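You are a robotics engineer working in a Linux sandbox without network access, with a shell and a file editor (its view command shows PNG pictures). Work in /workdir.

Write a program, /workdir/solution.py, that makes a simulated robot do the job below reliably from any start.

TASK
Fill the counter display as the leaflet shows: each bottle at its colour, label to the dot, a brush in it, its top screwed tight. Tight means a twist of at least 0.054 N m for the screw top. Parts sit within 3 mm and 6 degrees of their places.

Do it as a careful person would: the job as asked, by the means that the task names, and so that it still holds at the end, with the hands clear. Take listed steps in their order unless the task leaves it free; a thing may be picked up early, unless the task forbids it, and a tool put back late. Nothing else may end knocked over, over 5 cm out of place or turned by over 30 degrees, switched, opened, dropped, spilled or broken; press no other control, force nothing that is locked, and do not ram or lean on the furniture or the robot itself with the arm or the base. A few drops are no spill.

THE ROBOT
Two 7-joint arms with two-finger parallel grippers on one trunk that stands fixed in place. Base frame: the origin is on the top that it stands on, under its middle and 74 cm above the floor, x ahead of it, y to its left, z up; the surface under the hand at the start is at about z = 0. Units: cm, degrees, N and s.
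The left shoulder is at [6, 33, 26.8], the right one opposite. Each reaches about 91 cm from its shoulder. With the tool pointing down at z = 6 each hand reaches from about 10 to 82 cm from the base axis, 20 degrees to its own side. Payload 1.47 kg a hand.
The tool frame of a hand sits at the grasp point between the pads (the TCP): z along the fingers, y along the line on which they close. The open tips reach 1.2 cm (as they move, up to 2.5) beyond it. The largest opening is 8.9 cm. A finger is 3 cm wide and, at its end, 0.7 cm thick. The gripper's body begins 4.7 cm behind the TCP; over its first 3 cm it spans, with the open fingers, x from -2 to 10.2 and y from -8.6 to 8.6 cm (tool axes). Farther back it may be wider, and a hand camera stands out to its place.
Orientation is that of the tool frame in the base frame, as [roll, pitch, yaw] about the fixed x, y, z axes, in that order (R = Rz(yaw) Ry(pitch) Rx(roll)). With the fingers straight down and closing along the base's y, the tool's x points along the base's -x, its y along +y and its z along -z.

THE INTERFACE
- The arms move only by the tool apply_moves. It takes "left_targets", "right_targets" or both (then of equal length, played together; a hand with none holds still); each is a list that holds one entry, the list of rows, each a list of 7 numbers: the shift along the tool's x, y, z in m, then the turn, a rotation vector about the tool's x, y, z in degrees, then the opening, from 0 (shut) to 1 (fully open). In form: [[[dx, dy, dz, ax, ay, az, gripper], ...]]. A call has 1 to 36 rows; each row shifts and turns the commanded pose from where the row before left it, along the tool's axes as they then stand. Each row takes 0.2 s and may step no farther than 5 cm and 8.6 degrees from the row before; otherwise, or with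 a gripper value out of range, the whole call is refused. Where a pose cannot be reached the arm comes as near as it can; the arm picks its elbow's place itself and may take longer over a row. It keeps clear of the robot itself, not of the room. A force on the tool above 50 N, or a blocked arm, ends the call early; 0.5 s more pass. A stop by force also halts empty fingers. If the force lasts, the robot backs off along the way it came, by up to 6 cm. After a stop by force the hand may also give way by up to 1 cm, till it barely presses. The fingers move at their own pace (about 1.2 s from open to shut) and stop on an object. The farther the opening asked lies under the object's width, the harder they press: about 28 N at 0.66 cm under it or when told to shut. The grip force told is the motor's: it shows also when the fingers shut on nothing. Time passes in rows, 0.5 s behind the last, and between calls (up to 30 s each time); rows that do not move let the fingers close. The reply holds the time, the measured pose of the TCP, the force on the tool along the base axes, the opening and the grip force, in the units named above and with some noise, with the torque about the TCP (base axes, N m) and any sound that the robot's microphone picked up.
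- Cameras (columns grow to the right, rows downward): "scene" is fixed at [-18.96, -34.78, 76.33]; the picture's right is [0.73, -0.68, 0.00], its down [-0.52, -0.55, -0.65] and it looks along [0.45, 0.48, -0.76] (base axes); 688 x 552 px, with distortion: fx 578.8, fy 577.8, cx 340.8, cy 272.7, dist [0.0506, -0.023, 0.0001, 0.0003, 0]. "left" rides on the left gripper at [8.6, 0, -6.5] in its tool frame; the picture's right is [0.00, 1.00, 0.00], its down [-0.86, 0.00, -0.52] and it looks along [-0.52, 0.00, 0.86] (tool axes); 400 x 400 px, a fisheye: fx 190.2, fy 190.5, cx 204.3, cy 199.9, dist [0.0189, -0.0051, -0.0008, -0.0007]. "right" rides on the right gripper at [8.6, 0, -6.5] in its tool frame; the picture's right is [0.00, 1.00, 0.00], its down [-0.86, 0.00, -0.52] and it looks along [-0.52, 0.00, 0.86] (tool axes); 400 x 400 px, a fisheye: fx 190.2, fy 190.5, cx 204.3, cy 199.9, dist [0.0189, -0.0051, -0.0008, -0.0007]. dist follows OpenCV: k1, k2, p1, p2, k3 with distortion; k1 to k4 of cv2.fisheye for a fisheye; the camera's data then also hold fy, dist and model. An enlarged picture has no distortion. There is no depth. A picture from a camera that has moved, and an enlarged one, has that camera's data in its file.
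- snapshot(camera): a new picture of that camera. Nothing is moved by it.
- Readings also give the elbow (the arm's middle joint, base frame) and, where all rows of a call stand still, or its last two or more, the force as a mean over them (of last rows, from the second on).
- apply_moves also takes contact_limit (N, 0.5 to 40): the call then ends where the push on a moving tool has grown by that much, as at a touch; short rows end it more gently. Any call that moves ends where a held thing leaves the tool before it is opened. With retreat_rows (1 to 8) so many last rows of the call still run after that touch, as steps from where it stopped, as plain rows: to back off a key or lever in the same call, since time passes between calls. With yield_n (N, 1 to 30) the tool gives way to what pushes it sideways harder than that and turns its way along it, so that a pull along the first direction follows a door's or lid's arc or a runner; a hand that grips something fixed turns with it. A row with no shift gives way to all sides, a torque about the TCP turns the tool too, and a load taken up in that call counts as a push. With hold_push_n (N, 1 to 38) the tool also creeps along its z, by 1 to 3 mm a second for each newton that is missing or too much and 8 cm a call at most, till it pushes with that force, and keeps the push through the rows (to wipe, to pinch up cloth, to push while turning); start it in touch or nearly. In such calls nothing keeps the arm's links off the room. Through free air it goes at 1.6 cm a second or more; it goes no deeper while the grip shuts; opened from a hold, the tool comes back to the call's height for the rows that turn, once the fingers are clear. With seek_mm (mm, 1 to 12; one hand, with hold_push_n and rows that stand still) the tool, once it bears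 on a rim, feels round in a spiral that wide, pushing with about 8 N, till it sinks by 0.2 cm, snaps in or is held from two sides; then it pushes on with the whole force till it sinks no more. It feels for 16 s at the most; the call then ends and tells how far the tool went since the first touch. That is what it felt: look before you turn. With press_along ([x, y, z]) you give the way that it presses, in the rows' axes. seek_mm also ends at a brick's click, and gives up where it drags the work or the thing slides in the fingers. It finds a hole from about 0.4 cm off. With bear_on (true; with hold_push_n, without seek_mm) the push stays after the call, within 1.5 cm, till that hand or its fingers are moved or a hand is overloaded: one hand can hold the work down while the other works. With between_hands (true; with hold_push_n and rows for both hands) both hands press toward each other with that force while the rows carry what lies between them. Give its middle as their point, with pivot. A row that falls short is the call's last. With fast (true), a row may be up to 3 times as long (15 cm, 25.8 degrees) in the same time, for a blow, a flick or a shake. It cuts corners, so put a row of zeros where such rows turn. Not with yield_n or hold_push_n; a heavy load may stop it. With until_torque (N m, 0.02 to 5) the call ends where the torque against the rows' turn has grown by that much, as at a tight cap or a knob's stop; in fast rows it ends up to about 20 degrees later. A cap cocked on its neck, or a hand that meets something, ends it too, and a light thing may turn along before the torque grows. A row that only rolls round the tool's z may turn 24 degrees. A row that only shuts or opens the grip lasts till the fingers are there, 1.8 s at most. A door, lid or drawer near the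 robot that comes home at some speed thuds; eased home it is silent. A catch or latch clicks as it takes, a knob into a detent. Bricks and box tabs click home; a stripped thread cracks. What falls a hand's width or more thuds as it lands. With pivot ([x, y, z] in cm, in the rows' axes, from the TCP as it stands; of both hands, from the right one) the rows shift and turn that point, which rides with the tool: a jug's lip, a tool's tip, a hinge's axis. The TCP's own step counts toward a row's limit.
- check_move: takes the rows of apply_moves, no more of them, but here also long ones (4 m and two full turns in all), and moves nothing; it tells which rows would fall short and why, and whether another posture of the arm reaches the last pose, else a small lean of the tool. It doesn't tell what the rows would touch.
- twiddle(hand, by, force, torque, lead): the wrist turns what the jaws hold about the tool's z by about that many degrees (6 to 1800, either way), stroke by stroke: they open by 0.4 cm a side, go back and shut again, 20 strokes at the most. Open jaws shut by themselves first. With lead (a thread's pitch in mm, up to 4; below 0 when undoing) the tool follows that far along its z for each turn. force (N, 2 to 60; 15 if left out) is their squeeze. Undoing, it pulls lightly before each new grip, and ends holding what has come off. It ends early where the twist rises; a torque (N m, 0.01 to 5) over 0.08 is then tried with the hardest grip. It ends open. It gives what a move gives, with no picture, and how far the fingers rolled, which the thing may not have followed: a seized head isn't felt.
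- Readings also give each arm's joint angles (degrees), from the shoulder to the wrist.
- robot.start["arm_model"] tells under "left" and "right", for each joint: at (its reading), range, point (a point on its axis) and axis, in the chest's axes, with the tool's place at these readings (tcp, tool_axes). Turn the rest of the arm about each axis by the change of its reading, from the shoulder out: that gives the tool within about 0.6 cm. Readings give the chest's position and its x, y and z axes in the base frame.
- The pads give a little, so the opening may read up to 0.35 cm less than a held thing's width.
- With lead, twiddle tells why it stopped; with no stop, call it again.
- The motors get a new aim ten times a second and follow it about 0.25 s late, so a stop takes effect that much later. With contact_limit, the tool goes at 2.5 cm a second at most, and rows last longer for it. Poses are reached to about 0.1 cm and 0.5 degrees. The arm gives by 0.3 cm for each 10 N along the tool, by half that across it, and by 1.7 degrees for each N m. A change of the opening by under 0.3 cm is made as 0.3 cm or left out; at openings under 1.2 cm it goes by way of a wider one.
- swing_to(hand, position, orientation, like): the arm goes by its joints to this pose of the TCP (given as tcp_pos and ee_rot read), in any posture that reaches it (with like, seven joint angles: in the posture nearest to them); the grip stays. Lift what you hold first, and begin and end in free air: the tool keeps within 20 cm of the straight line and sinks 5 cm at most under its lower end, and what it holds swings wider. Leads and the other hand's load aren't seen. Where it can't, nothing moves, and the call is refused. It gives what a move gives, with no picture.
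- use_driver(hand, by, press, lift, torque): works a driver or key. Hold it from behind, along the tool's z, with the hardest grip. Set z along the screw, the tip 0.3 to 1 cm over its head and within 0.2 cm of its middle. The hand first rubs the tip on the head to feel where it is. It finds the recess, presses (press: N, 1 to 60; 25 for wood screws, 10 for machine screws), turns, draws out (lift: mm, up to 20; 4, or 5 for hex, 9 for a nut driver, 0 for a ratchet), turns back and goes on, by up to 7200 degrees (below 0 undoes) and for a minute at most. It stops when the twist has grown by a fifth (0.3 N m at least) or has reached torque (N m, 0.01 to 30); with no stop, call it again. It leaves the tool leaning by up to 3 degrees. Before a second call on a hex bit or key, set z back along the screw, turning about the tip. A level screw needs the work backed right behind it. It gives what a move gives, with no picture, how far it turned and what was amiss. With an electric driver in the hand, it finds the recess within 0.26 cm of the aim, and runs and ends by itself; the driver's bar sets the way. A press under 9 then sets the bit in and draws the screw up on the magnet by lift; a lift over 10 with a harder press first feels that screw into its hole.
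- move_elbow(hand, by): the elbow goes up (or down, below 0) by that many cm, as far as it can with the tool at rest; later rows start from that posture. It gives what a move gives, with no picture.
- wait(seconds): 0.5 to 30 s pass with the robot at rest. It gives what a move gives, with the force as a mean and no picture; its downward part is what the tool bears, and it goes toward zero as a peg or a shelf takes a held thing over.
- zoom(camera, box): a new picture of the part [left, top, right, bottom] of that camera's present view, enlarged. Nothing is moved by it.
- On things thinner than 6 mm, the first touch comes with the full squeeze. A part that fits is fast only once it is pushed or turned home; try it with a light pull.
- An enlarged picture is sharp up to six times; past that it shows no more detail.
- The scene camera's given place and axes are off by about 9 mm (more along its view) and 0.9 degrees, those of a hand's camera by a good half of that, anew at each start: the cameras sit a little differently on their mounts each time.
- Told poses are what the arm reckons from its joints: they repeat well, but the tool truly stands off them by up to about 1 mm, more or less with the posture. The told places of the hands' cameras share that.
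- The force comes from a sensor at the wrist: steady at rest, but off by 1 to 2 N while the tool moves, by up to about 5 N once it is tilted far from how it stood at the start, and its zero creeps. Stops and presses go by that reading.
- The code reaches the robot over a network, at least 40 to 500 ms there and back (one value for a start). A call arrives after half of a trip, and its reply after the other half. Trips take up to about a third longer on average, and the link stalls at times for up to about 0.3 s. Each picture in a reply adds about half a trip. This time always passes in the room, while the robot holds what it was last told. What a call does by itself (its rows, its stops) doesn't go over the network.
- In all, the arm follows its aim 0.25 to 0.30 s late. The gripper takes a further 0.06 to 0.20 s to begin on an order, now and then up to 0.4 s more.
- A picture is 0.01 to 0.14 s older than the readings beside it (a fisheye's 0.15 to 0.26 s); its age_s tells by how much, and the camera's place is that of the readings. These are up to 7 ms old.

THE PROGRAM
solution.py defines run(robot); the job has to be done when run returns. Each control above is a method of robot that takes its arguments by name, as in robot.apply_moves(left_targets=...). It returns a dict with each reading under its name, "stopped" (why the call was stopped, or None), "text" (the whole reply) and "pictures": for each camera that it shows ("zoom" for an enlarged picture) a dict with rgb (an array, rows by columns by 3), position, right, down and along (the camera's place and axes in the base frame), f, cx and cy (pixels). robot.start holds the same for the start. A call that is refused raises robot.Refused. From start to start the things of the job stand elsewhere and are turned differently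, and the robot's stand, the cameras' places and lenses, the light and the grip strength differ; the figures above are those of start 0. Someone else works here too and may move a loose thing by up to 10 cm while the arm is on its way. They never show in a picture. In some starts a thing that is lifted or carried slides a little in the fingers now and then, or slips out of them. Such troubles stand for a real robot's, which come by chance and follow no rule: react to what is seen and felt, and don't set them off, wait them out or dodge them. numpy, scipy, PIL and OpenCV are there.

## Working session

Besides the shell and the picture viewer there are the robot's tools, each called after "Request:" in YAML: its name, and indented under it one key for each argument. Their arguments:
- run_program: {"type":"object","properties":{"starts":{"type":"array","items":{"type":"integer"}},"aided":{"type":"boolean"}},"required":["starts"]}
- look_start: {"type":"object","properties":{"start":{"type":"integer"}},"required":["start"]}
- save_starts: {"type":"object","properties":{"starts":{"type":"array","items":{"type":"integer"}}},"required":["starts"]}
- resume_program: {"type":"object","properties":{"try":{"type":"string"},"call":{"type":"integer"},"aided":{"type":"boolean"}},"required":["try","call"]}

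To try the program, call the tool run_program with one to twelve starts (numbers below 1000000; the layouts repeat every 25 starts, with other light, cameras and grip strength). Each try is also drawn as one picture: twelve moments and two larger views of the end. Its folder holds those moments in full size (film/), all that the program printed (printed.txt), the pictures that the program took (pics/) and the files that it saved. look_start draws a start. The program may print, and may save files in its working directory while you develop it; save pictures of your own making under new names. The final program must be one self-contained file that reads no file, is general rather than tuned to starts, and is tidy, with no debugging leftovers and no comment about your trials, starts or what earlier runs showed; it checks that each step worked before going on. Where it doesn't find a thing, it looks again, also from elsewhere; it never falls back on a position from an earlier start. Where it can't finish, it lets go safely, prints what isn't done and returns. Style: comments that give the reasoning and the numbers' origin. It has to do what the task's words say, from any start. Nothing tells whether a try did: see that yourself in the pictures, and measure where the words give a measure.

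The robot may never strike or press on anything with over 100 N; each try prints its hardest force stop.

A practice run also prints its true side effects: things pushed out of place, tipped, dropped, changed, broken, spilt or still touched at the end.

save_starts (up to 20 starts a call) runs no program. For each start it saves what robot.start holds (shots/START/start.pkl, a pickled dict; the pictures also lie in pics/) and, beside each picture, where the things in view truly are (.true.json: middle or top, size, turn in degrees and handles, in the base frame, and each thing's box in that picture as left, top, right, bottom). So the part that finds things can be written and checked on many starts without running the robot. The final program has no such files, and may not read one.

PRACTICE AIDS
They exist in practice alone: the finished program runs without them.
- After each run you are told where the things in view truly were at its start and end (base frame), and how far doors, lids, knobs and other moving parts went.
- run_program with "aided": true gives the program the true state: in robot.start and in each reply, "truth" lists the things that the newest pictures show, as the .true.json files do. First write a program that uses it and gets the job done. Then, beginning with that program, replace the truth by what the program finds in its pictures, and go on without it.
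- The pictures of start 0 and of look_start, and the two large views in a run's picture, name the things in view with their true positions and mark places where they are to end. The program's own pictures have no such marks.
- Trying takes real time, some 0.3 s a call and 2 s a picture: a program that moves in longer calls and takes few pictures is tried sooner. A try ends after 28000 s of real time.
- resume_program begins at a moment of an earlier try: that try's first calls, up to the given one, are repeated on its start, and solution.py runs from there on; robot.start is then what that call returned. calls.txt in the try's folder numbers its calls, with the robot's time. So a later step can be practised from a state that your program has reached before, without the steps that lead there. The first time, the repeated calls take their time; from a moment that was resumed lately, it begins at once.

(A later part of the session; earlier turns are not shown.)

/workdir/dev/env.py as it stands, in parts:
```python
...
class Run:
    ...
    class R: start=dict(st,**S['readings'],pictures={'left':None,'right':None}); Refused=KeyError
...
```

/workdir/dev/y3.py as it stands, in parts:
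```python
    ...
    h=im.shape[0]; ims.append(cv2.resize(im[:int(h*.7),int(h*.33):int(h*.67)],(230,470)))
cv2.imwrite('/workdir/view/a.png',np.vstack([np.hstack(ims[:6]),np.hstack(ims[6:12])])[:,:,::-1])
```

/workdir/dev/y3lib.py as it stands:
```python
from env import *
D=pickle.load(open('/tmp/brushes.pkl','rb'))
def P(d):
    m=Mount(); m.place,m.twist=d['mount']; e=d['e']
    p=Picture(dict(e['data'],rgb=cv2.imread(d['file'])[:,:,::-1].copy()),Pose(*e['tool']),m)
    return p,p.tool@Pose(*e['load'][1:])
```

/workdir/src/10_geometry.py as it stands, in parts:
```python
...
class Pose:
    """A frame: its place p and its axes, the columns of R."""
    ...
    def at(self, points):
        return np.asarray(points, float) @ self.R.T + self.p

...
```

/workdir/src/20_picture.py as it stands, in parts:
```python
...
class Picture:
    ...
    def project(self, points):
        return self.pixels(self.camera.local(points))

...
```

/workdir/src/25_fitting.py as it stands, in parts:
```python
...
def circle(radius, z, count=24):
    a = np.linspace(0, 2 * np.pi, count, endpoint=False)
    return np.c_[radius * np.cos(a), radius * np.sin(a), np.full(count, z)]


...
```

```bash
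cd /workdir; cat src/70_eyes.py
```

```text
# ======================================================================================
# Looking: where to hold a camera, and what its pictures add to the room
# ======================================================================================

SIGHT_LINES = [UP] + [level(yaw) * np.cos(np.radians(rise)) + UP * np.sin(np.radians(rise))
                      for rise in (72, 55, 40) for yaw in range(0, 360, 20)]
# Bottles and tops fit by 0.75 or more, a riser's leg by 0.65 at most. A brush's bristles
# hardly show, but nothing else fits its shape by more than 0.5.
GOOD_FIT = {"bottle": 0.69, "top": 0.69, "brush": 0.55}


def from_above(line):
    return np.degrees(np.arccos(min(line[2], 1.0))) / 12


def sight_of(thing):
    """The middle and the radius of a picture in which a thing can be measured."""
    if thing.kind == "card":
        return thing.base.middle, 10
    return thing.pose.at(CORES[thing.kind].mean(axis=0)), 4


class Eyes:
    def __init__(self, room, mover):
        self.room, self.mover = room, mover
        self.forget()

    def forget(self):
        self.survey = []    # whole pictures of the table as it stands now
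        self.dot_colours = [[] for _ in DOTS]

    def take_up(self, options, target, skip=(), sight=True):
        """Bring a hand to the best of (cost, (hand, pose)) that sees the target."""
        skip = [*skip, *(thing for thing in self.room.things
                         if Solids(thing.boxes()).distance(target) < 1)]
        obstacles = {hand: self.mover.obstacles(hand, target) for hand in self.room.hands}
        screens = {hand: self.mover.obstacles(hand, target, skip) for hand in self.room.hands}

        def solve(option):
            hand, pose = option
            if pose.p[2] - 2.5 < TRAVEL_FLOOR + 1:
                return None
            for cost, posture, _ in obstacles[hand].postures([pose], self.mover.balls(hand), 2):
                if not sight or screens[hand].sees(posture, pose.at(hand.mount.place), target):
                    return cost, (hand, posture, pose)
            return None

        options = [(cost + self.mover.cost_of(option[0]), option) for cost, option in options]
        for hand, posture, pose in itertools.islice(ranked(options, solve), 3):
            try:
                self.mover.go(hand, posture, pose, target)
                hand.move(pose, rest=0)
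                return hand
            except Trouble:
                dbg("view failed", _sys.exc_info()[1])  # DBG
                continue
        return None

    def look_from(self, cameras, target, skip=(), hands=None, sight=True):
        """Hold a camera at the best of (cost, place), with the target clear of the fingers."""
        options = []
        costs, places = vec(*[cost for cost, _ in cameras]), vec(*[p for _, p in cameras])
        for hand in hands or self.room.hands:
            if norm((target - hand.arm.shoulder)[:2]) > 85:
                continue
            for yaw, tilt in itertools.product(range(0, 360, 30), (10, -15, 35)):
                R = tool_down(yaw, tilt)
                right, down, along = ((target - places) @ R @ CAMERA_AXES).T
                sideways, upward = np.degrees(np.arctan2([right, -down], along))
                # The fingertips come into view 7 degrees under the picture's middle, and
                # the fisheye grows blurred toward its edge.
                cost = costs + (abs(tilt - 10) + np.hypot(sideways, upward)) / 80
                options += [(cost[i], (hand, Pose(places[i] - R @ hand.mount.place, R)))
                            for i in np.flatnonzero((np.abs(sideways) < 30) & (upward > 4)
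                                                    & (upward < 38))]
        return self.take_up(options, target, skip, sight)

    def close_up(self, target, radius, cost_of_line, skip=()):
        """An enlarged picture, along the best line of sight that a camera can take up."""
        cameras = [(cost_of_line(line) + more, target + (15 + radius + 8 * more) * line)
                   for line in SIGHT_LINES for more in (0, 1) if cost_of_line(line) < 5]
        hand = cameras and self.look_from(cameras, target, skip)
        return hand.zoom(target, radius) if hand else None

    def overview(self, x, y, height=38.0, hands=None):
        """Add a whole picture from about this place, looking down."""
        cameras = [(norm(vec(*shift)) / 6, vec(x, y, height) + shift)
                   for shift in itertools.product((0, 6), (-6, 0, 6), (0, 6))]
        hand = self.look_from(cameras, vec(x, y, 0), hands=hands, sight=False)
        return hand and self.add(hand.snapshot())

    def add(self, picture):
        self.survey.append(picture)
        # The walls can't stand nearer than the table reaches.
        points = grid(np.arange(5, 45, 2), np.arange(-120, 121), [0])[:, :, 0]
        seen = points[0, picture.sample(picture.bare, points).mean(axis=0) > 0.25, 1]
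        self.room.sides = [min([self.room.sides[0], *seen + 1]),
                           max([self.room.sides[1], *seen - 1])]
        return picture

    def find_display(self, before=None):
        """The display's pose, from anywhere on the table or from near where it was before."""
        y0 = 0 if before is None else before.p[1]
        yaws = range(0, 360, 4) if before is None else before.yaw + np.arange(-60, 61, 3)
        for x, y in ((30, 0), (30, 25), (30, -25), (15, 15), (15, -15), (40, 0)):
            picture = self.overview(x, y0 + y)
            pose = picture and search_display(picture, vec(22, y0 + y, 0), 32, yaws)
            if pose is not None and before is None:
                return pose
            if pose is not None:
                picture = self.close_up(pose.at((0, 0, DISPLAY_TOP)), 15,
                                        lambda line: from_above(line) / 2 + 2 * line @ pose.R[:, 1],
                                        self.room.things)
                dots = measure_dots(picture, pose, 1.5) if picture else {}
                if len(dots) > 3 and self.are_right(picture, dots):
                    return display_from_dots(dots, pose)
        raise Trouble("the display is not to be seen")

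    def are_right(self, picture, dots):
        """A display that was moved by a whole pitch shows other colours at the same places."""
        return all(norm(colour_at(picture, dot + circle(0.4, 0))
                        - np.median(self.dot_colours[k], axis=0)) < 0.4 for k, dot in dots.items())

    def learn_camera(self, hand, display):
        """Fit a camera's mount to the dots.

        Turning the hand shows where the camera sits beside the tool's axis, two heights
        show how far back, and going along the row shows how it is turned.
        """
        sightings = []
        for along, height, turned in ((-4, 15, -135), (4, 15, -45), (-4, 15, 45), (4, 15, 135),
                                      (-17, 28, 120), (17, 28, 60), (0, 28, -60)):
            middle = display.at((along, 1.5, 0))
            outward = heading(display.p - hand.arm.shoulder)
            options = [(distance / 2 + abs(more) / 10,
                        (hand, Pose(middle + distance * level(outward + way) + UP * height,
                                    tool_down(outward + turned + more))))
                       for distance in (0, 4, 8, 12) for way in (0, -60, 60, 180)
                       for more in (0, -20, 20) if distance or not way]
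            if self.take_up(options, display.at((0, 0, DISPLAY_TOP)), sight=False) is None:
                continue
            whole = self.add(hand.snapshot())
            rough = search_display(whole, display.p, 2.5, display.yaw + np.arange(-8, 9, 4))
            picture = hand.zoom(display.at((0, 0, DISPLAY_TOP)), 15)
            if rough is None or picture is None:
                continue
            for k, dot in measure_dots(picture, rough, 1.5).items():
                sightings.append((picture, k, picture.project(dot)))
                self.dot_colours[k].append(colour_at(picture, dot + circle(0.4, 0)))
        if (len({picture for picture, _, _ in sightings}) < 4
                or len({k for _, k, _ in sightings}) < len(DOTS)):
            raise Trouble(f"the {hand.side} camera saw too few dots")
        display, miss = calibrate(hand.mount, sightings, display)
        dbg("mount", hand.side, hand.mount.place, hand.mount.twist, display.p, display.yaw, len(sightings), round(miss, 3))  # DBG
        if miss > 0.06:
            raise Trouble(f"the {hand.side} camera's views of the dots don't agree")
        return display

    def view(self, picture, thing=None):
        """A picture with all that is known taken out of it, but for one thing."""
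        others = [other for other in self.room.things if other is not thing]
        return picture and View(picture, others)

    def examine(self, spot, reach):
        """The unknown small thing within some reach of a spot, or None."""
        spot = self.room.ground(spot)
        target, radius = spot + UP * 1.7, reach + 3
        views = [self.view(self.close_up(target, radius, from_above))]
        if views[0] is None:
            return None
        score, thing = recognise(views, spot, reach)
        first = unit(views[0].picture.camera.p - spot)
        if score > 0.45 and (score < 0.75 or first[2] < 0.85 or is_toppled(thing)):
            second = self.close_up(target, radius,
                                   lambda line: from_above(line) / 2 + 4 * (line @ first > 0.9))
            views += [self.view(second)] if second else []
            score, thing = recognise(views, spot, reach)
        if score < GOOD_FIT[thing.kind] or self.room.ground(thing.middle)[2] != spot[2]:
            return None
        if thing.kind == "bottle":
            thing.colour = polish_colour(views[0].picture, thing)
        for view in views:
            read_marks(view, thing)
        return thing

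    def examine_card(self, card, near):
        """Look for the card in the whole pictures; if it has fallen there, note its pose."""
        score, pose = search_card(self.survey, near)
        dbg("card search", score, (pose @ CARD_MIDDLE).p)  # DBG
        if score < 0.25:    # a fallen card scores 0.4 or more
            return
        before, card.pose = card.pose, pose
        pictures = [self.close_up(card.middle, 13, from_above),
                    self.close_up(card.middle, 13, lambda line: 8 * abs(line[2] - 0.7) + line[0])]
        pictures = [picture for picture in pictures if picture]
        fitting, card.pose = fit_card(pictures, pose) if pictures else (0.0, before)
        dbg("card fit", fitting, card.middle, card.pose.R[2, 2], truth_of("card", card.middle))  # DBG
        if fitting < 0.8 or not card.is_fallen_card:
            card.pose = before
        elif card.pose.R[:, 0] @ before.R[:, 0] < 0:    # its two faces look alike
            card.pose = card.pose @ upright((0, 0, 0), 180)

    def confirm(self, view, thing):
        """Measure a thing again where it is supposed to be."""
        if view is None:
            raise Missing(thing, thing.middle)
        steepness = unit(view.picture.camera.p - thing.middle)[2]
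        if thing.kind == "card":
            score, pose = locate_card(view.picture, thing)
        elif thing.kind == "bottle":
            score, pose = locate([view], thing, [0], 0.2)
        else:
            score, pose = locate([view], thing)
        dbg("confirm", thing.kind, score, pose.p - thing.pose.p, pose.gap(thing.pose)[1], steepness)  # DBG
        # Seen from low down, a thing stands against more than the table.
        if score < (0.55 if steepness > 0.65 else 0.35):
            if thing.has_stayed:
                thing.has_stayed = False
                return
            raise Missing(thing, thing.middle)
        if thing.kind == "bottle":
            # Unless the view is steep, the neck hides the edge that tells how far off it is.
            pose = thing.pose.toward(pose, float(np.clip((steepness - 0.82) / 0.12, 0, 1)))
        elif steepness < 0.65 and thing.kind != "card":
            pose = thing.pose.toward(pose, 0.5)
        thing.pose = pose

    def is_in_seat(self, thing):
        """Look from above whether a brush is in its hole, or the card's rest in its place."""
        picture = self.close_up(*sight_of(thing), from_above)
        thing.has_stayed = False
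        try:
            self.confirm(self.view(picture, thing), thing)
        except Missing:
            return False
        return True

    def study(self, thing):
        """Look at a thing until its label or its open end is known."""
        for _ in range(3):
            if thing.is_oriented:
                return
            normals = vec(*[face.R[:, 2] for face in faces(thing)])[np.isnan(thing.marks)]

            def cost_of_line(line):
                facing = normals @ line
                return 5.5 - 3.5 * np.sum(np.minimum(facing[facing > 0.42], 0.6))

            picture = self.close_up(thing.middle, 4.5, cost_of_line)
            if picture is None:
                return
            read_marks(self.view(picture, thing), thing)
            dbg("marks", thing.kind, thing.marks)  # DBG

    def measure_display(self, hand, near):
        """Set the display's pose from the dots that a hand sees about a place in it."""
        display = self.room.all("display")[0]
        dots = {}
        for x, radius in ((near[0], 9), (0.6 * near[0], 15)):
            picture = hand.zoom(display.pose.at((x, 0.5, DISPLAY_TOP)), radius)
            more = measure_dots(picture, display.pose, 0.8) if picture else {}
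            if not self.are_right(picture, more):
                raise Missing(display, display.middle)
            dots.update(more)
            if len(dots) >= 2:
                break
        if not dots:
            hand.failed_postures.append(hand.posture)
            raise Missing(display, display.middle)
        pose = display_from_dots(dots, display.pose)
        dbg("dots", list(dots), pose.local(display.pose.at(near)) - near, wrap(pose.yaw - display.pose.yaw))  # DBG
        self.room.shift(display, pose)
```

```bash
cd /workdir/dev; cat > y5.py <<'EOF'
from y3lib import *
import collections
rng=np.random.default_rng(int(sys.argv[1]) if len(sys.argv)>1 else 0)
G=collections.defaultdict(list)
for d in D:
    hold=Pose(*d['e']['load'][1:]); ax=hold.R[:,2]
    G[round(np.degrees(np.arctan2(ax[0],-ax[2])))].append(d)
print({k:len(v) for k,v in sorted(G.items())})
rows=[]
for l in (0,15,30,45,-15,-30):
    if l not in G: continue
    row=[]
    for d in [G[l][i] for i in rng.integers(len(G[l]),size=6)]:
        p,pose=P(d)
        im=p.rgb[:,:,::-1].copy()
        for z in (0,1.0,4.2):
            u=p.project(pose.at((0,0,z))); cv2.circle(im,tuple(np.int32(u)),4,(0,0,255),-1)
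        cv2.putText(im,f"{l} {d['run']}",(5,25),0,0.8,(0,255,255),2)
        row.append(cv2.resize(im,(260,260)))
    rows.append(np.hstack(row))
cv2.imwrite('/workdir/view/a.png',np.vstack(rows))
EOF
python3 y5.py 0
```

```text
{-84: 6, -58: 3, -45: 2, -30: 19, -15: 108, 0: 322, 15: 107, 30: 10, 45: 1, 58: 3, 84: 4, 90: 3}
```

View /workdir/view/a.png

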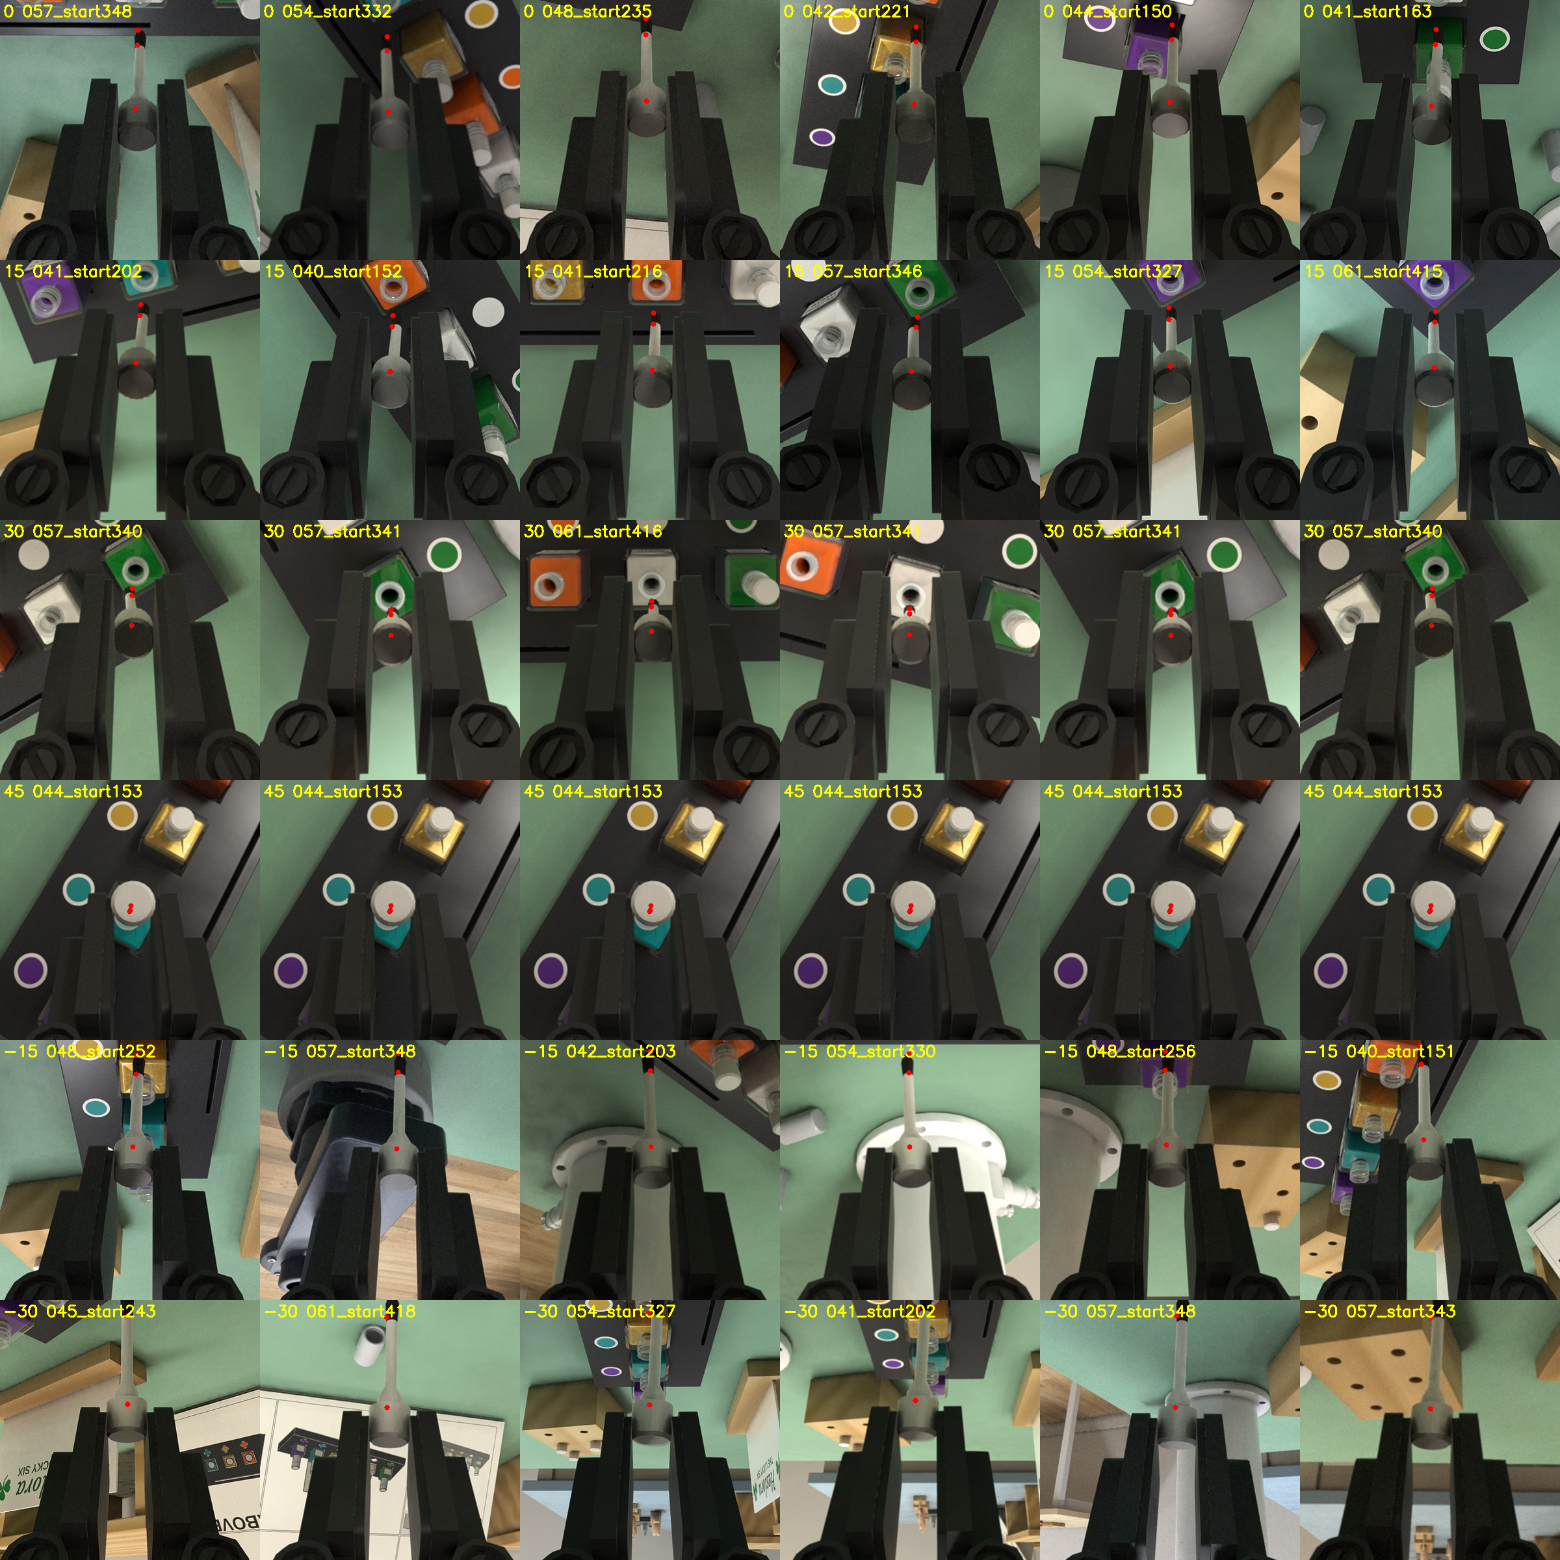

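```bash
cd /workdir; cat src/90_job.py
```

```text
# ======================================================================================
# Finding the things, at first and again
# ======================================================================================

# The leaflet's steps in their order, and how many things each of them takes.
STEPS = {"bottle": 6, "brush": 6, "top": 6, "card": 1}


class Finder:
    def __init__(self, room, mover, eyes):
        self.room, self.mover, self.eyes = room, mover, eyes

    def lacks(self, *kinds):
        return any(len(self.room.all(kind)) < STEPS[kind] for kind in kinds)

    def look_round(self):
        """Find the display, learn the cameras on it, and map the table on both sides."""
        room, eyes = self.room, self.eyes
        for hand in room.hands:
            hand.move(hand.aim.raised(max(33 - hand.aim.p[2], 0)), rest=0)
            eyes.add(hand.snapshot())
        display = eyes.find_display()
        for hand in sorted(room.hands, key=self.mover.cost_of):
            display = eyes.learn_camera(hand, display)
            side = np.sign(hand.arm.shoulder[1])
            for x, y in ((46, 8), (46, 32), (42, 54), (22, 38)):
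                eyes.overview(x, display.p[1] + side * y, hands=[hand])
            eyes.overview(12, side * 14, hands=[hand])
        room.things = [Thing("display", display)]
        table = TableMap(eyes.survey)
        self.find_blocks(table)
        room.furniture.carve(eyes.survey, room.things)
        self.find_small_things(table)
        room.furniture.carve(eyes.survey, room.things)

    def find_blocks(self, table, kinds=("rack", "rest"), near=None):
        """Find the rack with its brushes and the rest with its card, or note that they moved."""
        for kind in kinds:
            known = self.room.all(kind)
            others = [thing for thing in self.room.things
                      if thing not in known and thing.base not in known]
            pose = table.find_block(kind, others, near, 15)
            if pose is not None and known:
                if abs(wrap(pose.yaw - known[0].pose.yaw)) > 90:
                    pose = pose @ upright((0, 0, 0), 180)
                self.room.shift(known[0], pose)
            elif pose is not None:
                block = Thing(kind, pose)
                rider, seats = ("brush", RACK_HOLES) if kind == "rack" else ("card", [CARD_SEAT])
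                self.room.things += [block] + [Thing(rider, pose @ Pose(p), block) for p in seats]

    def find_at(self, spot, reach=2.0):
        """Look closely at a spot. Tells if a thing was there that wasn't known."""
        thing = self.eyes.examine(spot, reach)
        if thing is None or not self.lacks(thing.kind) or any(
                norm(thing.middle - other.middle) < 1.5 for other in self.room.things):
            return False
        dbg("found", thing.kind, thing.middle, thing.pose.R[2, 2], truth_of(thing.kind, thing.middle))  # DBG
        self.room.things.append(thing)
        return True

    def find_small_things(self, table, near=None, most_misses=8):
        spots = table.spots(self.room.things)
        dbg("spots", np.array([score for score, _ in spots[:18]]))  # DBG
        for _, spot in spots:
            if not self.lacks("bottle", "brush", "top") or most_misses == 0:
                break
            is_near = near is None or norm((spot - near)[:2]) < 16
            if is_near and all(norm((thing.middle - spot)[:2]) > 2.2 for thing in self.room.things):
                most_misses -= not self.find_at(spot)

    def find_on_blocks(self, near=None):
        """What has dropped may lie on the display or the rack, where the map doesn't show it."""
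        spots = [block.middle + x * block.pose.R[:, 0]
                 for kind, xs in (("display", (-12, -4, 4, 12)), ("rack", (-2, 2)))
                 for block in self.room.all(kind) for x in xs]
        for spot in spots:
            if self.lacks("bottle", "brush", "top") and (near is None or norm(spot - near) < 25):
                self.find_at(spot, 6.0)

    def map_again(self, near=None):
        """A new map, about a place or of the whole table."""
        self.eyes.survey = []
        if near is None:
            middle = self.room.all("display")[0].middle[1]
            places = [(x, middle + y) for y in range(-42, 43, 21) for x in (14, 30, 46)]
        else:
            x, y = np.clip(near[0], 14, 36), near[1]
            places = [(x - 6, y - 14), (x + 10, y - 10), (x, y), (x + 10, y + 10), (x - 6, y + 14)]
        for x, y in places:
            self.eyes.overview(x, y)
        self.room.furniture.carve(self.eyes.survey, self.room.things)
        return TableMap(self.eyes.survey)

    def search_table(self):
        table = self.map_again()
        self.find_blocks(table, [kind for kind in ("rack", "rest") if not self.room.all(kind)])
        self.find_small_things(table, most_misses=4)
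        self.find_on_blocks()
        self.find_small_things(table, most_misses=12)

    def find_again(self, thing, near):
        """A thing may have been moved by 10 cm, or have dropped from the hand."""
        if thing.kind == "display":
            self.room.shift(thing, self.eyes.find_display(thing.pose))
            return
        if thing.kind == "card":
            self.map_again(near)
            self.eyes.examine_card(thing, near)
            if thing.is_fallen_card:
                return
        if thing.base is not None and thing.home is None:
            block, before = thing.base, thing.base.pose
            thing.has_stayed = self.eyes.is_in_seat(thing)
            if thing.has_stayed:
                return
            self.find_blocks(self.map_again(block.middle), [block.kind], block.pose.p)
            if before.gap(block.pose)[0] > 0.5 or thing.kind == "card":
                return
        self.room.things.remove(thing)
        if not self.find_at(near, 4.0):
            self.find_small_things(self.map_again(near), near, most_misses=3)
            self.find_on_blocks(near)
        again = self.room.things[-1]
        if again.kind == thing.kind and norm(again.middle - thing.middle) < 0.5:
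            again.has_stayed, again.troubles = True, thing.troubles


# ======================================================================================
# The job
# ======================================================================================

class Job:
    def __init__(self, robot):
        self.link = Link(robot)
        self.room = Room([Hand(self.link, side) for side in ("left", "right")])
        self.mover = Mover(self.room)
        self.eyes = Eyes(self.room, self.mover)
        self.finder = Finder(self.room, self.mover, self.eyes)
        self.worker = Worker(self.room, self.mover, self.eyes)

    def done(self, kind):
        return [thing for thing in self.room.all(kind)
                if thing.home is not None and (kind != "top" or thing.is_tight)]

    def pocket_for(self, thing):
        """A bottle goes by its colour; brushes and tops go into the next open bottle."""
        others = self.room.all(thing.kind)
        free = sorted(set(range(len(POCKETS))) - {other.home for other in others})
        if thing.kind != "bottle":
            if _S.get("few"): free = [k for k in free if k in {b.home for b in self.room.all("bottle")}]  # DBG
            return free[0]
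        loose = [bottle for bottle in others if bottle.home is None]
        dots = vec(*[np.median(self.eyes.dot_colours[k], axis=0) for k in free])
        _, best = linear_sum_assignment(norm(vec(*[b.colour for b in loose])[:, None] - dots))
        return free[best[loose.index(thing)]]

    def bring(self, thing):
        """One move of a thing: into the display if that can be done, else to a free place."""
        k = self.pocket_for(thing)
        hand = next((hand for hand in self.room.hands if hand.load is thing), None)
        if hand is None and thing.is_fallen_card:
            return self.take_up(thing)
        if hand is None:
            self.eyes.study(thing)
            planner = Planner(self.room, self.mover, thing, seat_of(thing.kind, k))
            plan = planner.best_take()
            # A push is for what has no grasp even at a second look, or has failed five times.
            is_stuck = thing.troubles > 0 if plan is None else thing.troubles % 6 == 5
            sweep = is_stuck and thing.base is None and planner.best_sweep()
            if sweep:
                dbg("SWEEP", thing.kind, thing.middle, sweep[0].side, sweep[2].p, sweep[3].p)  # DBG
                return self.worker.sweep(thing, *sweep)
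            if plan is None:    # more pictures may show more room, or the thing as it really is
                self.finder.map_again(thing.middle)
                raise Missing(thing, thing.middle)
            hand, posture, grasp = plan
            dbg("TAKE", thing.kind, k, thing.middle, hand.side, "lean", np.degrees(np.arccos(-grasp.R[2, 2] * 0.9999999)), posture.round())  # DBG
            self.worker.take(thing, hand, posture, grasp)
            if hand.load is None:
                return None
        planner = Planner(self.room, self.mover, thing, seat_of(thing.kind, k))
        plans = list(itertools.product(LIMITS, planner.goals()))
        # What didn't get home may sit askew in the fingers; it is better taken anew.
        for limit, goal in sorted(plans, key=lambda plan: hand.has_missed and plan[1] == "home"):
            plan = planner.best_put(hand, hand.grasp, goal, limit + 0.4)
            if plan: dbg("PUT", goal, limit, plan[1].p, plan[0].round())  # DBG
            if plan and goal == "home":
                return self.worker.insert(hand, *plan, k)
            if plan:
                return self.worker.set_down(hand, *plan)
        plan = thing.kind == "card" and planner.best_hand_over(hand)
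        if plan:
            dbg("HAND OVER", plan[0].round(), plan[1].p, plan[2].round())  # DBG
            return self.worker.hand_over(hand, *plan)
        self.put_back(hand)
        raise Trouble(f"there is no way on for the {thing.kind}")

    def take_up(self, card):
        """A fallen card is pinched where an edge is raised; else an edge is raised first."""
        planner = Planner(self.room, self.mover, card, SLOT)
        plan = planner.best_scoop()
        if plan:
            dbg("SCOOP", plan[0].side, plan[1].round(), plan[2], plan[4].p, "pitch", np.degrees(np.arcsin(-plan[3][1].R[2, 2])), "steeper", (card.pose @ plan[4]).gap(plan[3][1])[1])  # DBG
            return self.worker.scoop(card, *plan)
        plan = planner.best_drag()
        if plan:
            dbg("DRAG", plan[0].side, plan[1].round(), plan[2].p, plan[3].p, plan[2].R[2, 2])  # DBG
            return self.worker.drag(card, *plan)
        raise Missing(card, card.middle)

    def put_back(self, hand):
        """Set a load down where it was taken from."""
        planner, place = Planner(self.room, self.mover, hand.load, None), hand.load.pose
        _, posture = planner.reach_to_put(hand, hand.grasp, place, "back")
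        if posture is None:
            raise Trouble(f"there is no way back for the {hand.load.kind}")
        self.worker.set_down(hand, posture, place)

    def tighten(self, top):
        plan = Planner(self.room, self.mover, top, seat_of("top", top.home)).best_screwing()
        if plan is None:
            raise Trouble("no hand can turn a top")
        dbg("TIGHTEN", plan[0].side, plan[1].round(), np.degrees(np.arcsin(plan[3].R[0, 2])))  # DBG
        self.worker.tighten(top, *plan)

    def next_thing(self, kind):
        """What a hand holds; else the nearest thing, leaving those that gave trouble for last."""
        here = (self.mover.working or self.room.hands[0]).pose.p
        held = [hand.load for hand in self.room.hands if hand.load is not None]
        waiting = held or [thing for thing in self.room.all(kind) if thing not in self.done(kind)]
        return min(waiting, default=None, key=lambda thing: (
            thing.troubles, thing.home is None, norm(thing.middle - here)))

    def step(self, kind):
        """One of the leaflet's steps. After any trouble it looks again and plans anew."""
        missing, searches, troubles = None, 0, 0
        for _ in range(70):
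            thing, count = self.next_thing(kind), len(self.done(kind))
            if count == STEPS[kind]:
                return
            if troubles > 12 or (thing is None and searches > 2):
                break
            try:
                if missing is not None:
                    missing, lost = None, missing
                    self.finder.find_again(lost.thing, lost.near)
                elif thing is None or (self.finder.lacks(kind) and searches == 0):
                    searches += 1
                    self.finder.search_table()
                elif thing.home is not None:
                    self.tighten(thing)
                else:
                    self.bring(thing)
            except SETBACKS as trouble:
                if not isinstance(trouble, Trouble): dbg("GLITCH", _tb.format_exc())  # DBG
                dbg("TROUBLE", trouble); dump(self, "trouble")  # DBG
                missing = trouble if isinstance(trouble, Missing) else None
                troubles += 1
                if thing is not None:
                    thing.troubles += 1
            if len(self.done(kind)) > count:
                dbg("DONE", kind, count + 1, truth_of(kind, thing.middle))  # DBG
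                searches = troubles = 0
                for hand in self.room.hands:
                    hand.failed_postures = []
        raise Trouble(f"a {kind} can't be found or brought to its place")

    def do(self):
        for tries_left in (2, 1, 0):
            try:
                self.finder.look_round()
                break
            except SETBACKS:
                dbg("TROUBLE", _sys.exc_info()[1])  # DBG
                self.eyes.forget()
                if not tries_left:
                    raise
        dump(self, "seen")  # DBG
        for kind in STEPS:
            self.step(kind)

    def withdraw(self):
        """Set down what is still held, and take both arms up and away from the table."""
        for hand in self.room.hands:
            with contextlib.suppress(*SETBACKS):
                if hand.load is not None:
                    self.put_back(hand)
        for hand in sorted(self.room.hands, key=self.mover.cost_of):
            with contextlib.suppress(*SETBACKS):
                self.mover.park(hand, vec(60, 0, 0))


def run(robot):
    job = Job(robot)
    try:
        job.do()
        print("The display is filled.")
    except SETBACKS as trouble:
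        left = [f"{count - len(job.done(kind))} x {kind}" for kind, count in STEPS.items()
                if len(job.done(kind)) < count]
        print(f"Not done: {', '.join(left)}, as {trouble}.")
    job.withdraw()
```

```bash
cd /workdir; cat src/80_plan.py
```

```text
# ======================================================================================
# Choosing a hand, a grasp and a place
# ======================================================================================

PAD = 1.55      # half a pad's width
HOVER = 7.0     # how far before its work a hand stops to look
SWEEP = 7.0     # how far a thing is pushed where no grasp reaches it

# How much wider than a thing the fingers open to come down, and to let go. The latter
# clears the neighbouring pockets.
OPEN = {"bottle": 1.8, "top": 1.5, "brush": 1.3, "card": 2.8}
LET_GO = {"bottle": 0.8, "top": 1.0, "brush": 1.0, "card": 1.3}

# From how high a thing is put down. The card's foot has to pass over the tops in the display.
DESCENT = {"bottle": HOVER, "top": HOVER, "brush": HOVER, "card": 10.0}

# Grips as (lean of the tool from the thing's axis, height of the pads' lowest corner over
# the thing's foot, how far their other corner reaches past the axis). The heights clear a
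# pocket's rim, the table and the rack; the reach clears the table under a lying thing.
# A brush's leans from 45 degrees on are for one that has dropped and lies at 84 degrees.
GRIPS = {"bottle": [(0, 1.6, PAD)] + [(lean, 1.45, 1.2) for lean in (15, 38, 58, 90)],
         "top": [(0, 1.2, PAD), (38, 0.35, 0.78), (58, 0.35, 0.78), (90, 0.15, 0.78)],
         "brush": [(0, 4.4, PAD), (15, 4.4, 2.45), (30, 4.4, 2.15), (45, 2.5, 0.52),
                   (58, 2.3, 0.52), (84, 3.0, 0.48), (84, 1.7, 0.48), (115, 4.4, -0.85)],
         "card": [(0, 8.2, PAD)]}
NECK_GRIPS = [(lean, NECK_FROM + 0.15, past)
              for lean, past in ((15, 2.3), (16, 1.0), (26, 1.9), (38, 2.5), (58, 1.7))]
GRASP_YAWS = {"bottle": 45, "top": 15, "brush": 15, "card": 180}    # the step between them

# The most that a posture may cost (an easy one costs under 1). A stop on the table is
# preferred to an awkward posture, where ways are tight and the robot may refuse them.
LIMITS = (2.3, 3.8, 5.3, 7.0, np.inf)


def width_in(kind, grasp):
    """How wide a thing is along the closing line of a grasp."""
    line = np.abs(grasp.R[:, 1])
    if kind in LENGTHS and line[2] > 0.1:
        return LENGTHS[kind] * line[2] + WIDTHS[kind] * norm(line[:2])
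    if kind == "bottle" and grasp.at((0, 0, tip_reach(NECK_WIDTH)))[2] > NECK_FROM:
        return NECK_WIDTH
    return BOTTLE_DIAGONAL if kind == "bottle" and line[:2].min() > 0.5 else WIDTHS[kind]


def opening_for(kind, pose, grasp):
    """A brush that has dropped often lies close by a block, where the fingers have less room."""
    is_dropped = kind == "brush" and not pose.is_upright
    return width_in(kind, grasp) + (0.7 if is_dropped else OPEN[kind])


def gripping(lean, low, past, yaw, sign, width):
    """The tool's pose for a grip, at a yaw and with the camera over or under the fingers."""
    R = tool_down(yaw, sign * lean)
    corner = sign * level(yaw) * (past - 2 * PAD * np.cos(np.radians(lean))) + UP * low
    return Pose(corner + sign * PAD * R[:, 0] - tip_reach(width) * R[:, 2], R)


def grasps(kind, pose, is_cramped):
    """Tool poses in the frame of a thing that stands or lies so, with their costs."""
    for grip, yaw, sign in itertools.product(GRIPS[kind], range(0, 360, GRASP_YAWS[kind]), (1, -1)):
        width = width_in(kind, Pose(R=rot("z", yaw)))
        grasp = gripping(*grip, yaw, sign, width)
        # A top that doesn't stand upright may be taken from its open end as well.
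        for each in (grasp, END_FOR_END @ grasp)[:1 + (kind == "top")]:
            if (grip[0] or sign > 0) and is_handy(pose.R @ each.R):
                if not pose.is_upright:
                    yield 2 * (1 + (pose @ each).R[2, 2]), each
                elif width == WIDTHS[kind]:
                    yield grip[0] / 25, each
    # Close to the robot or the furniture, the broad side of the hand has room only at some
    # yaws. These grasps allow more of them, and serve to take a thing to a better place.
    if kind == "bottle" and pose.is_upright and is_cramped:
        for grip, yaw, sign in itertools.product(NECK_GRIPS, range(0, 360, 15), (1, -1)):
            yield 1 + grip[0] / 25, gripping(*grip, yaw, sign, NECK_WIDTH)
    if kind in LENGTHS and abs(pose.R[2, 2]) < 0.1:
        yield from cross_grasps(kind, pose, is_cramped)


CARD_GRASPS = [gripping(*GRIPS["card"][0], yaw, 1, CARD_THICKNESS) for yaw in (0, 180)]


def cross_grasps(kind, pose, is_cramped):
    """A lying thing by its two ends, or askew; then the pads turn it straight as they shut."""
    middle = pose.at((0, 0, LENGTHS[kind] / 2))
    for side, askew, tilt in itertools.product((0, 90, 180, 270), (0, 15, -15, 30, -30),
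                                               (0, 25, -25, 45, -45, 58, -58)):
        by_ends = side % 180 > 0
        if by_ends != (askew == 0):
            continue
        R = tool_down(heading(pose.R[:, 2]) + side + askew, tilt)
        # The pads' lowest corner reaches past the axis by as much as in the other grips.
        inside = 0.78 / (abs(R[2, 0]) - R[2, 2])
        width = width_in(kind, Pose(R=pose.R.T @ R))
        tcp = (middle + (inside - tip_reach(width)) * R[:, 2]
               + np.sign(tilt) * (PAD - inside) * R[:, 0])
        cost = 0.5 + abs(tilt) / 60 + abs(askew) / 15
        yield cost, pose.inverse() @ Pose(tcp, R)
        if by_ends and tilt and is_cramped:     # the pads cover only the nearer half of each end
            yield cost + 0.5, pose.inverse() @ Pose(tcp - 0.8 * unit(R[:, 2] * (1, 1, 0)), R)


def scoops(pose):
    """Pinches on a long edge of a card that has fallen, as (cost, opening, path, grasp).

    The hand is too thick to come in along the card, so it comes in more steeply, with one
    tip under the edge. As it rises, the card swings up about its far edge into the grasp.
    """
    points, tip = (pose @ CARD_MIDDLE).at(card_points(0.2)), tip_reach(CARD_THICKNESS)
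    for edge, x, yaw, lean, steeper, (depth, air) in itertools.product(
            (Pose(), UPSIDE_DOWN), np.linspace(-6.6, 6.6, 7), (0, 180), (0, 25),
            (0, 15, 30, 42, 54), ((2.2, 1.1), (1.3, 0.7))):
        entry = edge @ Pose((x, 0, CARD_HEIGHT), tool_down(yaw, lean))
        inward = Pose((0, 0, depth - tip))
        tool = min((pose @ entry @ Pose(R=rot("x", sign * steeper)) @ inward for sign in (1, -1)),
                   key=lambda tool: tool.R[2, 2])
        across, aside, ahead = tool.local(points).T
        pinched = aside[(np.abs(across) < PAD + 0.1) & (ahead < tip + 0.1)]
        tool = tool @ Pose((0, (pinched.min() + pinched.max()) / 2, 0))
        before, after = (pose @ entry).R[:, 2], tool.R[:, 2]
        far = entry.local(CARD_CORNERS)[:, 2].max()
        arc = [tool.shifted(far * (before - way)) for way in (unit(before + after), after)]
        yield (abs(x) / 4 + lean / 40 + steeper / 30 + 2.2 - depth, np.ptp(pinched) + air,
               [backed(tool), tool, *arc, arc[-1].raised(HOVER)], entry @ inward)


def is_handy(R):
    """At the table the pads have to be level, and the fingers to point down by 28 degrees."""
    return abs(R[2, 1]) < 0.05 and R[2, 2] < -0.47


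def backed(pose, by=HOVER):
    return pose @ Pose((0, 0, -by))


def lifted(kind, tool):
    """Out of the rack or the rest straight up; off the table, back the way the hand came."""
    return backed(tool, 2.5).raised(1) if kind in ("bottle", "top") else tool.raised(DESCENT[kind])


class Planner:
    """Plans for one thing in the room as it stands, or as if the thing had another pose.

    A thing goes home, to its seat in the display, if some grasp allows that. Else it is
    stood on the open table to be taken anew. If even that can't be done, it is first
    shifted to a better place; a top that stands on its head has to lie in between.
    """

    def __init__(self, room, mover, thing, seat, pose=None):
        self.room, self.mover, self.thing, self.seat = room, mover, thing, seat
        self.kind, self.pose = thing.kind, pose or thing.pose
        self.display = room.all("display")[0].pose
        self.known = {}

    def goals(self):
        goals = ["home"] if self.thing.is_oriented else []
        goals += ["stand"] if self.kind in ("bottle", "top") else []
        goals += ["lie"] if self.kind == "top" and self.pose.is_inverted else []
        return goals + ([] if self.pose.is_upright or self.kind == "card" else ["shift"])

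    def remember(self, name, pose, find):
        key = (name, *np.round(pose.p, 1), *np.round(pose.R, 2).ravel())
            self.known[key] = find()

    def homes(self):
        """Poses in the display; a round thing may sit at any yaw."""
        yaws = range(0, 360, 30) if self.kind in ("top", "brush") else [0]
        places = [(0.0, self.display @ upright(self.seat, yaw)) for yaw in yaws]
        if self.kind == "card":     # both of its faces bear the same print
            places.append((5.0, self.display @ upright(self.seat, 180)))
        return places

    def air(self, points):
        """How far points are from all but this thing."""
        others = [thing for thing in self.room.things if thing is not self.thing]
        solids = Solids(FIXTURES + [box for thing in others for box in thing.boxes()])
        return np.minimum(solids.distance(points), self.room.furniture.distance(points))

    def free_places(self, stance):
        """Poses on the open table, best within both arms' easy reach."""
        points = grid(np.arange(13, 43, 3), np.arange(-45, 46, 3), [3]).reshape(-1, 3)
        air = self.air(points)
        reach = vec(*[norm((points - hand.arm.shoulder)[:, :2]) for hand in self.room.hands])
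        way = norm((points - self.pose.p)[:, :2])
        cost = (np.maximum(9 - air, 0) / 3 + way / 60 + np.maximum(reach.max(axis=0) - 58, 0) / 8
                + np.maximum(28 - reach.min(axis=0), 0) / 5)
        cost[air < 3.5] = np.inf
        if self.pose.is_upright:
            cost[way < 4] = np.inf
        places = []
        while len(places) < 180 and np.isfinite(cost.min()):
            best = points[cost.argmin()]
            places += [(cost.min(), upright(best * (1, 1, 0), yaw) @ stance)
                       for yaw in range(0, 360, 30)]
            cost[norm(points - best) < 7] = np.inf
        return places

    def places(self, goal):
        if goal in ("home", "screw"):
            return self.homes()
        middle = self.pose.at(CORES[self.kind].mean(axis=0))
        stance = {"stand": Pose(), "lie": LYING.get(self.kind),
                  "shift": self.pose.shifted(-self.room.ground(middle))}[goal]
        return self.remember(("places", goal), self.pose, lambda: self.free_places(stance))

    def leads_on(self, place, goal, limit):
        """Whether the thing can make its next move from this place, with some ease to spare."""
        if goal == "home":
            return True
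        if self.kind == "top" and goal == "stand":
            place = upright(place.p)
        planner = Planner(self.room, self.mover, self.thing, self.seat, place)
        planner.known = self.known
        onward = "home" if place.is_upright or self.kind == "brush" else "stand"
        onward = "lie" if place.is_inverted else onward
        return self.remember(("onward", limit), place,
                             lambda: any(planner.takes(onward, limit - 0.3, hasty=True)))

    def reach(self, hand, path, opening):
        """The obstacles, and the best cost and posture for a way down to a tool's pose and up."""
        obstacles = self.remember(hand, Pose(path[1].p.round()), lambda: self.mover.obstacles(
            hand, path[1].p, [self.thing]))
        postures = obstacles.postures(path, hand_balls(opening))
        return (obstacles, *postures[0][:2]) if postures else (obstacles, np.nan, None)

    def reach_to_take(self, hand, grasp):
        tool = self.pose @ grasp
        path = [backed(tool), tool, lifted(self.kind, tool)]
        return self.reach(hand, path, opening_for(self.kind, self.pose, grasp))[1:]

    def reach_to_put(self, hand, grasp, place, goal):
        tool, width = place @ grasp, width_in(self.kind, grasp)
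        if self.kind == "brush" and goal == "home" and grasp.R[2, 2] > -0.8:
            tool = tool.raised(1.0)     # the pads stop on the bottle; the brush slides home
        over = backed(tool) if goal == "screw" else tool.raised(DESCENT[self.kind])
        path = [over, tool, backed(tool)]
        obstacles, cost, posture = self.reach(hand, path, width + LET_GO[self.kind])
        if posture is not None and goal in ("home", "screw"):
            balls = hand_balls(width)
            if goal == "home":
                balls = with_load(balls, self.kind, grasp.inverse())
            seen = obstacles.dots_in_sight(self.display, path[0], balls)
            cost += 1.0 / seen if seen else np.nan
        if np.isfinite(cost) and goal == "screw":
            # A top is screwed on by turning the hand about it, best in few strokes.
            down = hand.arm.follow(posture[None], tool, 8)[0]
            back, forth = (obstacles.free_roll(down, way) for way in (-1, 1))
            cost += 150 / (back + forth) - forth / 300 if back + forth >= 45 else np.nan
        return cost, posture

    def reach_to_push(self, option):
        hand, start, end = option
        cost, posture = self.reach(hand, [start.raised(HOVER), start, end], 0.0)[1:]
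        return None if posture is None else (cost, (hand, posture, start, end))

    def serves(self, grasp, goal):
        """The display takes only a plain grasp; an askew one is too unsure to stand a thing."""
        if goal in ("home", "screw"):
            steep = grasp.R[2, 2] < (-0.5 if self.kind == "brush" else 0.1)
            return steep and width_in(self.kind, grasp) == WIDTHS[self.kind]
        return goal == "shift" or not (self.kind in LENGTHS and 0.1 < abs(grasp.R[2, 1]) < 0.9)

    def puts(self, hand, grasp, goal, limit=np.inf, hasty=False):
        """Each (cost, posture, place) that puts the thing down with this grasp, the best first."""
        def solve(option):
            cost, place = option
            more, posture = self.remember((hand, goal), place @ grasp,
                                          lambda: self.reach_to_put(hand, grasp, place, goal))
            return (more, (cost + more, posture, place)) if more <= limit else None

        places = self.places(goal) if self.serves(grasp, goal) else []
        options = [(cost, (cost, place)) for cost, place in places
                   if goal in ("home", "screw") or is_handy(place.R @ grasp.R)]
        usual = {"home": 0.7, "screw": -1}.get(goal, 1.5)
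        return ranked(options, solve, np.inf if hasty else usual)

    def takes(self, goal, limit, hasty=False):
        """Each (hand, posture, grasp) with which the thing can be put at a goal, the best first."""
        def solve(option):
            hand, grasp = option
            cost, posture = self.remember((hand, "take"), self.pose @ grasp,
                                          lambda: self.reach_to_take(hand, grasp))
            for more, _, _ in self.puts(hand, grasp, goal, limit, hasty) if cost <= limit else ():
                return cost + more, (hand, posture, grasp)
            return None

        options = [(cost + self.mover.cost_of(hand), (hand, grasp))
                   for cost, grasp in grasps(self.kind, self.pose, limit > LIMITS[0])
                   if self.serves(grasp, goal) for hand in self.room.hands]
        return ranked(options, solve, np.inf if hasty else 0.5)

    def best_put(self, hand, grasp, goal, limit):
        """The best (posture, place) from which the thing can go on, or None."""
        for _, posture, place in itertools.islice(self.puts(hand, grasp, goal, limit), 30):
            if self.leads_on(place, goal, limit):
                return posture, place
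        return None

    def best_take(self):
        for limit, goal in itertools.product(LIMITS, self.goals()):
            for hand, posture, grasp in itertools.islice(self.takes(goal, limit), 6):
                if self.best_put(hand, grasp, goal, limit):
                    dbg("plan", goal, limit)  # DBG
                    return hand, posture, grasp
        return None

    def best_sweep(self):
        """(hand, posture, start, end) to push a thing out of a corner with the shut fingers."""
        middle, options = self.thing.middle, []
        load, balls = vec(*LOAD_BALLS[self.kind]), hand_balls(0.0)
        pads = balls[balls[:, 2] > 0]
        for yaw in range(0, 360, 15):
            way = level(yaw)
            track = middle + np.linspace(0, SWEEP, 8)[:, None] * way
            air = self.air(track)
            # The track has to end in the open, and well ahead of the table's near edge.
            if air.min() < min(air[0] - 0.2, 1.5) or air[-1] < 3.5 or track[-1, 0] < 5:
                continue
            rear = np.min((self.pose.at(load[:, :3]) - middle) @ way - load[:, 3])
            for turned, tilt, aside in itertools.product(range(0, 360, 90), (0, 25, -25),
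                                                         (0, 1, -1)):
                # The tips go down just behind the thing and keep 0.25 cm over the ground.
                R = tool_down(yaw + turned, tilt)
                front, low = np.max(pads[:, :3] @ R.T @ vec(way, -UP).T + pads[:, 3:4], axis=0)
                at = Pose(self.room.ground(middle) + aside * level(yaw + 90) + UP * (low + 0.25), R)
                ends = at.shifted((rear - front - 0.4) * way), at.shifted((SWEEP - front - 1) * way)
                cost = max(8 - air[-1], 0) / 2 + abs(tilt) / 25 + abs(aside)
                options += [(cost, (hand, *ends)) for hand in self.room.hands]
        return next(ranked(options, self.reach_to_push), None)

    def best_scoop(self):
        """(hand, posture, opening, path, grasp) to take up a card that has fallen."""
        def solve(option):
            hand, opening, path, grasp = option
            cost, posture = self.reach(hand, path, opening)[1:]
            if posture is None:
                return None
            # Its own way home saves passing it to the other hand.
            onward = [more + cost for extra, holder, each in (
                (0, hand, grasp), *((2, self.room.other(hand), each) for each in CARD_GRASPS))
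                for more in [extra + put[0] for put in self.puts(holder, each, "home")]]
            return (min(onward), (hand, posture, opening, path, grasp)) if onward else None

        options = [(cost + self.mover.cost_of(hand), (hand, *scoop))
                   for cost, *scoop in scoops(self.pose) for hand in self.room.hands]
        return next(ranked(options, solve, 1.5), None)

    def best_drag(self):
        """(hand, posture, start, end) to slide a card that leans on its rest right onto it.

        Once its middle is over the rest, it tips level and its edges stand out in the air.
        """
        normal = self.pose.R[:, 1]
        if abs(normal[2]) > 0.997:      # it lies level
            return None
        uphill = unit(normal * (1, 1, 0) * -normal[2])
        points = (self.pose @ CARD_MIDDLE).at(card_points(0.2)).reshape(-1, 3)
        points = points[np.abs((points - self.thing.middle) @ np.cross(UP, uphill)) < 0.2]
        low = points[points[:, 2].argmin()]
        slope = unit(points[points[:, 2].argmax()] - low)
        # From the table it goes uphill, till its lower edge is 3 cm before the rest. With
        # that edge on the rest already, its middle has to take the edge's place.
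        way = np.clip(REST_TOP / slope[2] - 3.0, 1.5, 6.0) if low[2] < 1.0 else -4.5
        options = []
        # The tips press near the lower edge, so that the card doesn't tip up under them.
        for inside, lean, sign in itertools.product((0.6, 2.0, 3.5, 5.0), (0, 20, 40), (1, -1)):
            tip = gripping(lean, 0.4, 2 * PAD * np.cos(np.radians(lean)), heading(-sign * uphill),
                           sign, 0.0)
            start = tip.shifted(low + inside * slope)
            options += [(inside + lean / 40, (hand, start, start.shifted(way * uphill)))
                        for hand in self.room.hands]
        return next(ranked(options, self.reach_to_push), None)

    def best_hand_over(self, giver):
        """(posture, pose) for the giver, and (posture, grasp) for the other hand.

        The hands meet high between the shoulders, with the card's top toward the taker.
        """
        def solve(option):
            place, grasp = option
            pose, tool = place @ giver.hold.inverse(), place @ grasp
            for cost, posture, _ in self.mover.obstacles(giver, place.p).postures(
                    [pose, backed(pose)], self.mover.balls(giver)):
                for more, other, _ in Obstacles(self.room, taker, posture, [self.thing]).postures(
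                        [backed(tool), tool], hand_balls(opening_for("card", place, grasp))):
                    return cost + more, (posture, pose, other, grasp)
            return None

        taker = self.room.other(giver)
        side = np.sign(taker.arm.shoulder[1])
        options = [(0.0, (Pose((x, 0, 36), rot("x", -side * lean) @ rot("z", roll))
                          @ CARD_MIDDLE.inverse(), grasp))
                   for grasp in CARD_GRASPS if any(self.puts(taker, grasp, "home"))
                   for x in (30, 38) for lean in (90, 65) for roll in range(0, 360, 45)]
        return next(ranked(options, solve, 3.0), None)

    def best_screwing(self):
        """(hand, posture, place, grasp) to turn a top; the hand leans only where it must."""
        def solve(option):
            hand, grasp = option
            for cost, posture, place in self.puts(hand, grasp, "screw"):
                return cost, (hand, posture, place, grasp)
            return None

        # With the TCP on the top's axis, a push down adds nothing to the twist that is read.
        tcp = UP * (GRIPS["top"][0][1] + tip_reach(TOP_WIDTH))
        options = [(self.mover.cost_of(hand) + cost, (hand, Pose(tcp, tool_down(0, lean))))
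                   for hand in self.room.hands
                   for cost, lean in ((0, 0), (1.2, 15), (1.2, -15), (1.5, 30), (1.5, -30))]
        return next(ranked(options, solve), None)
```

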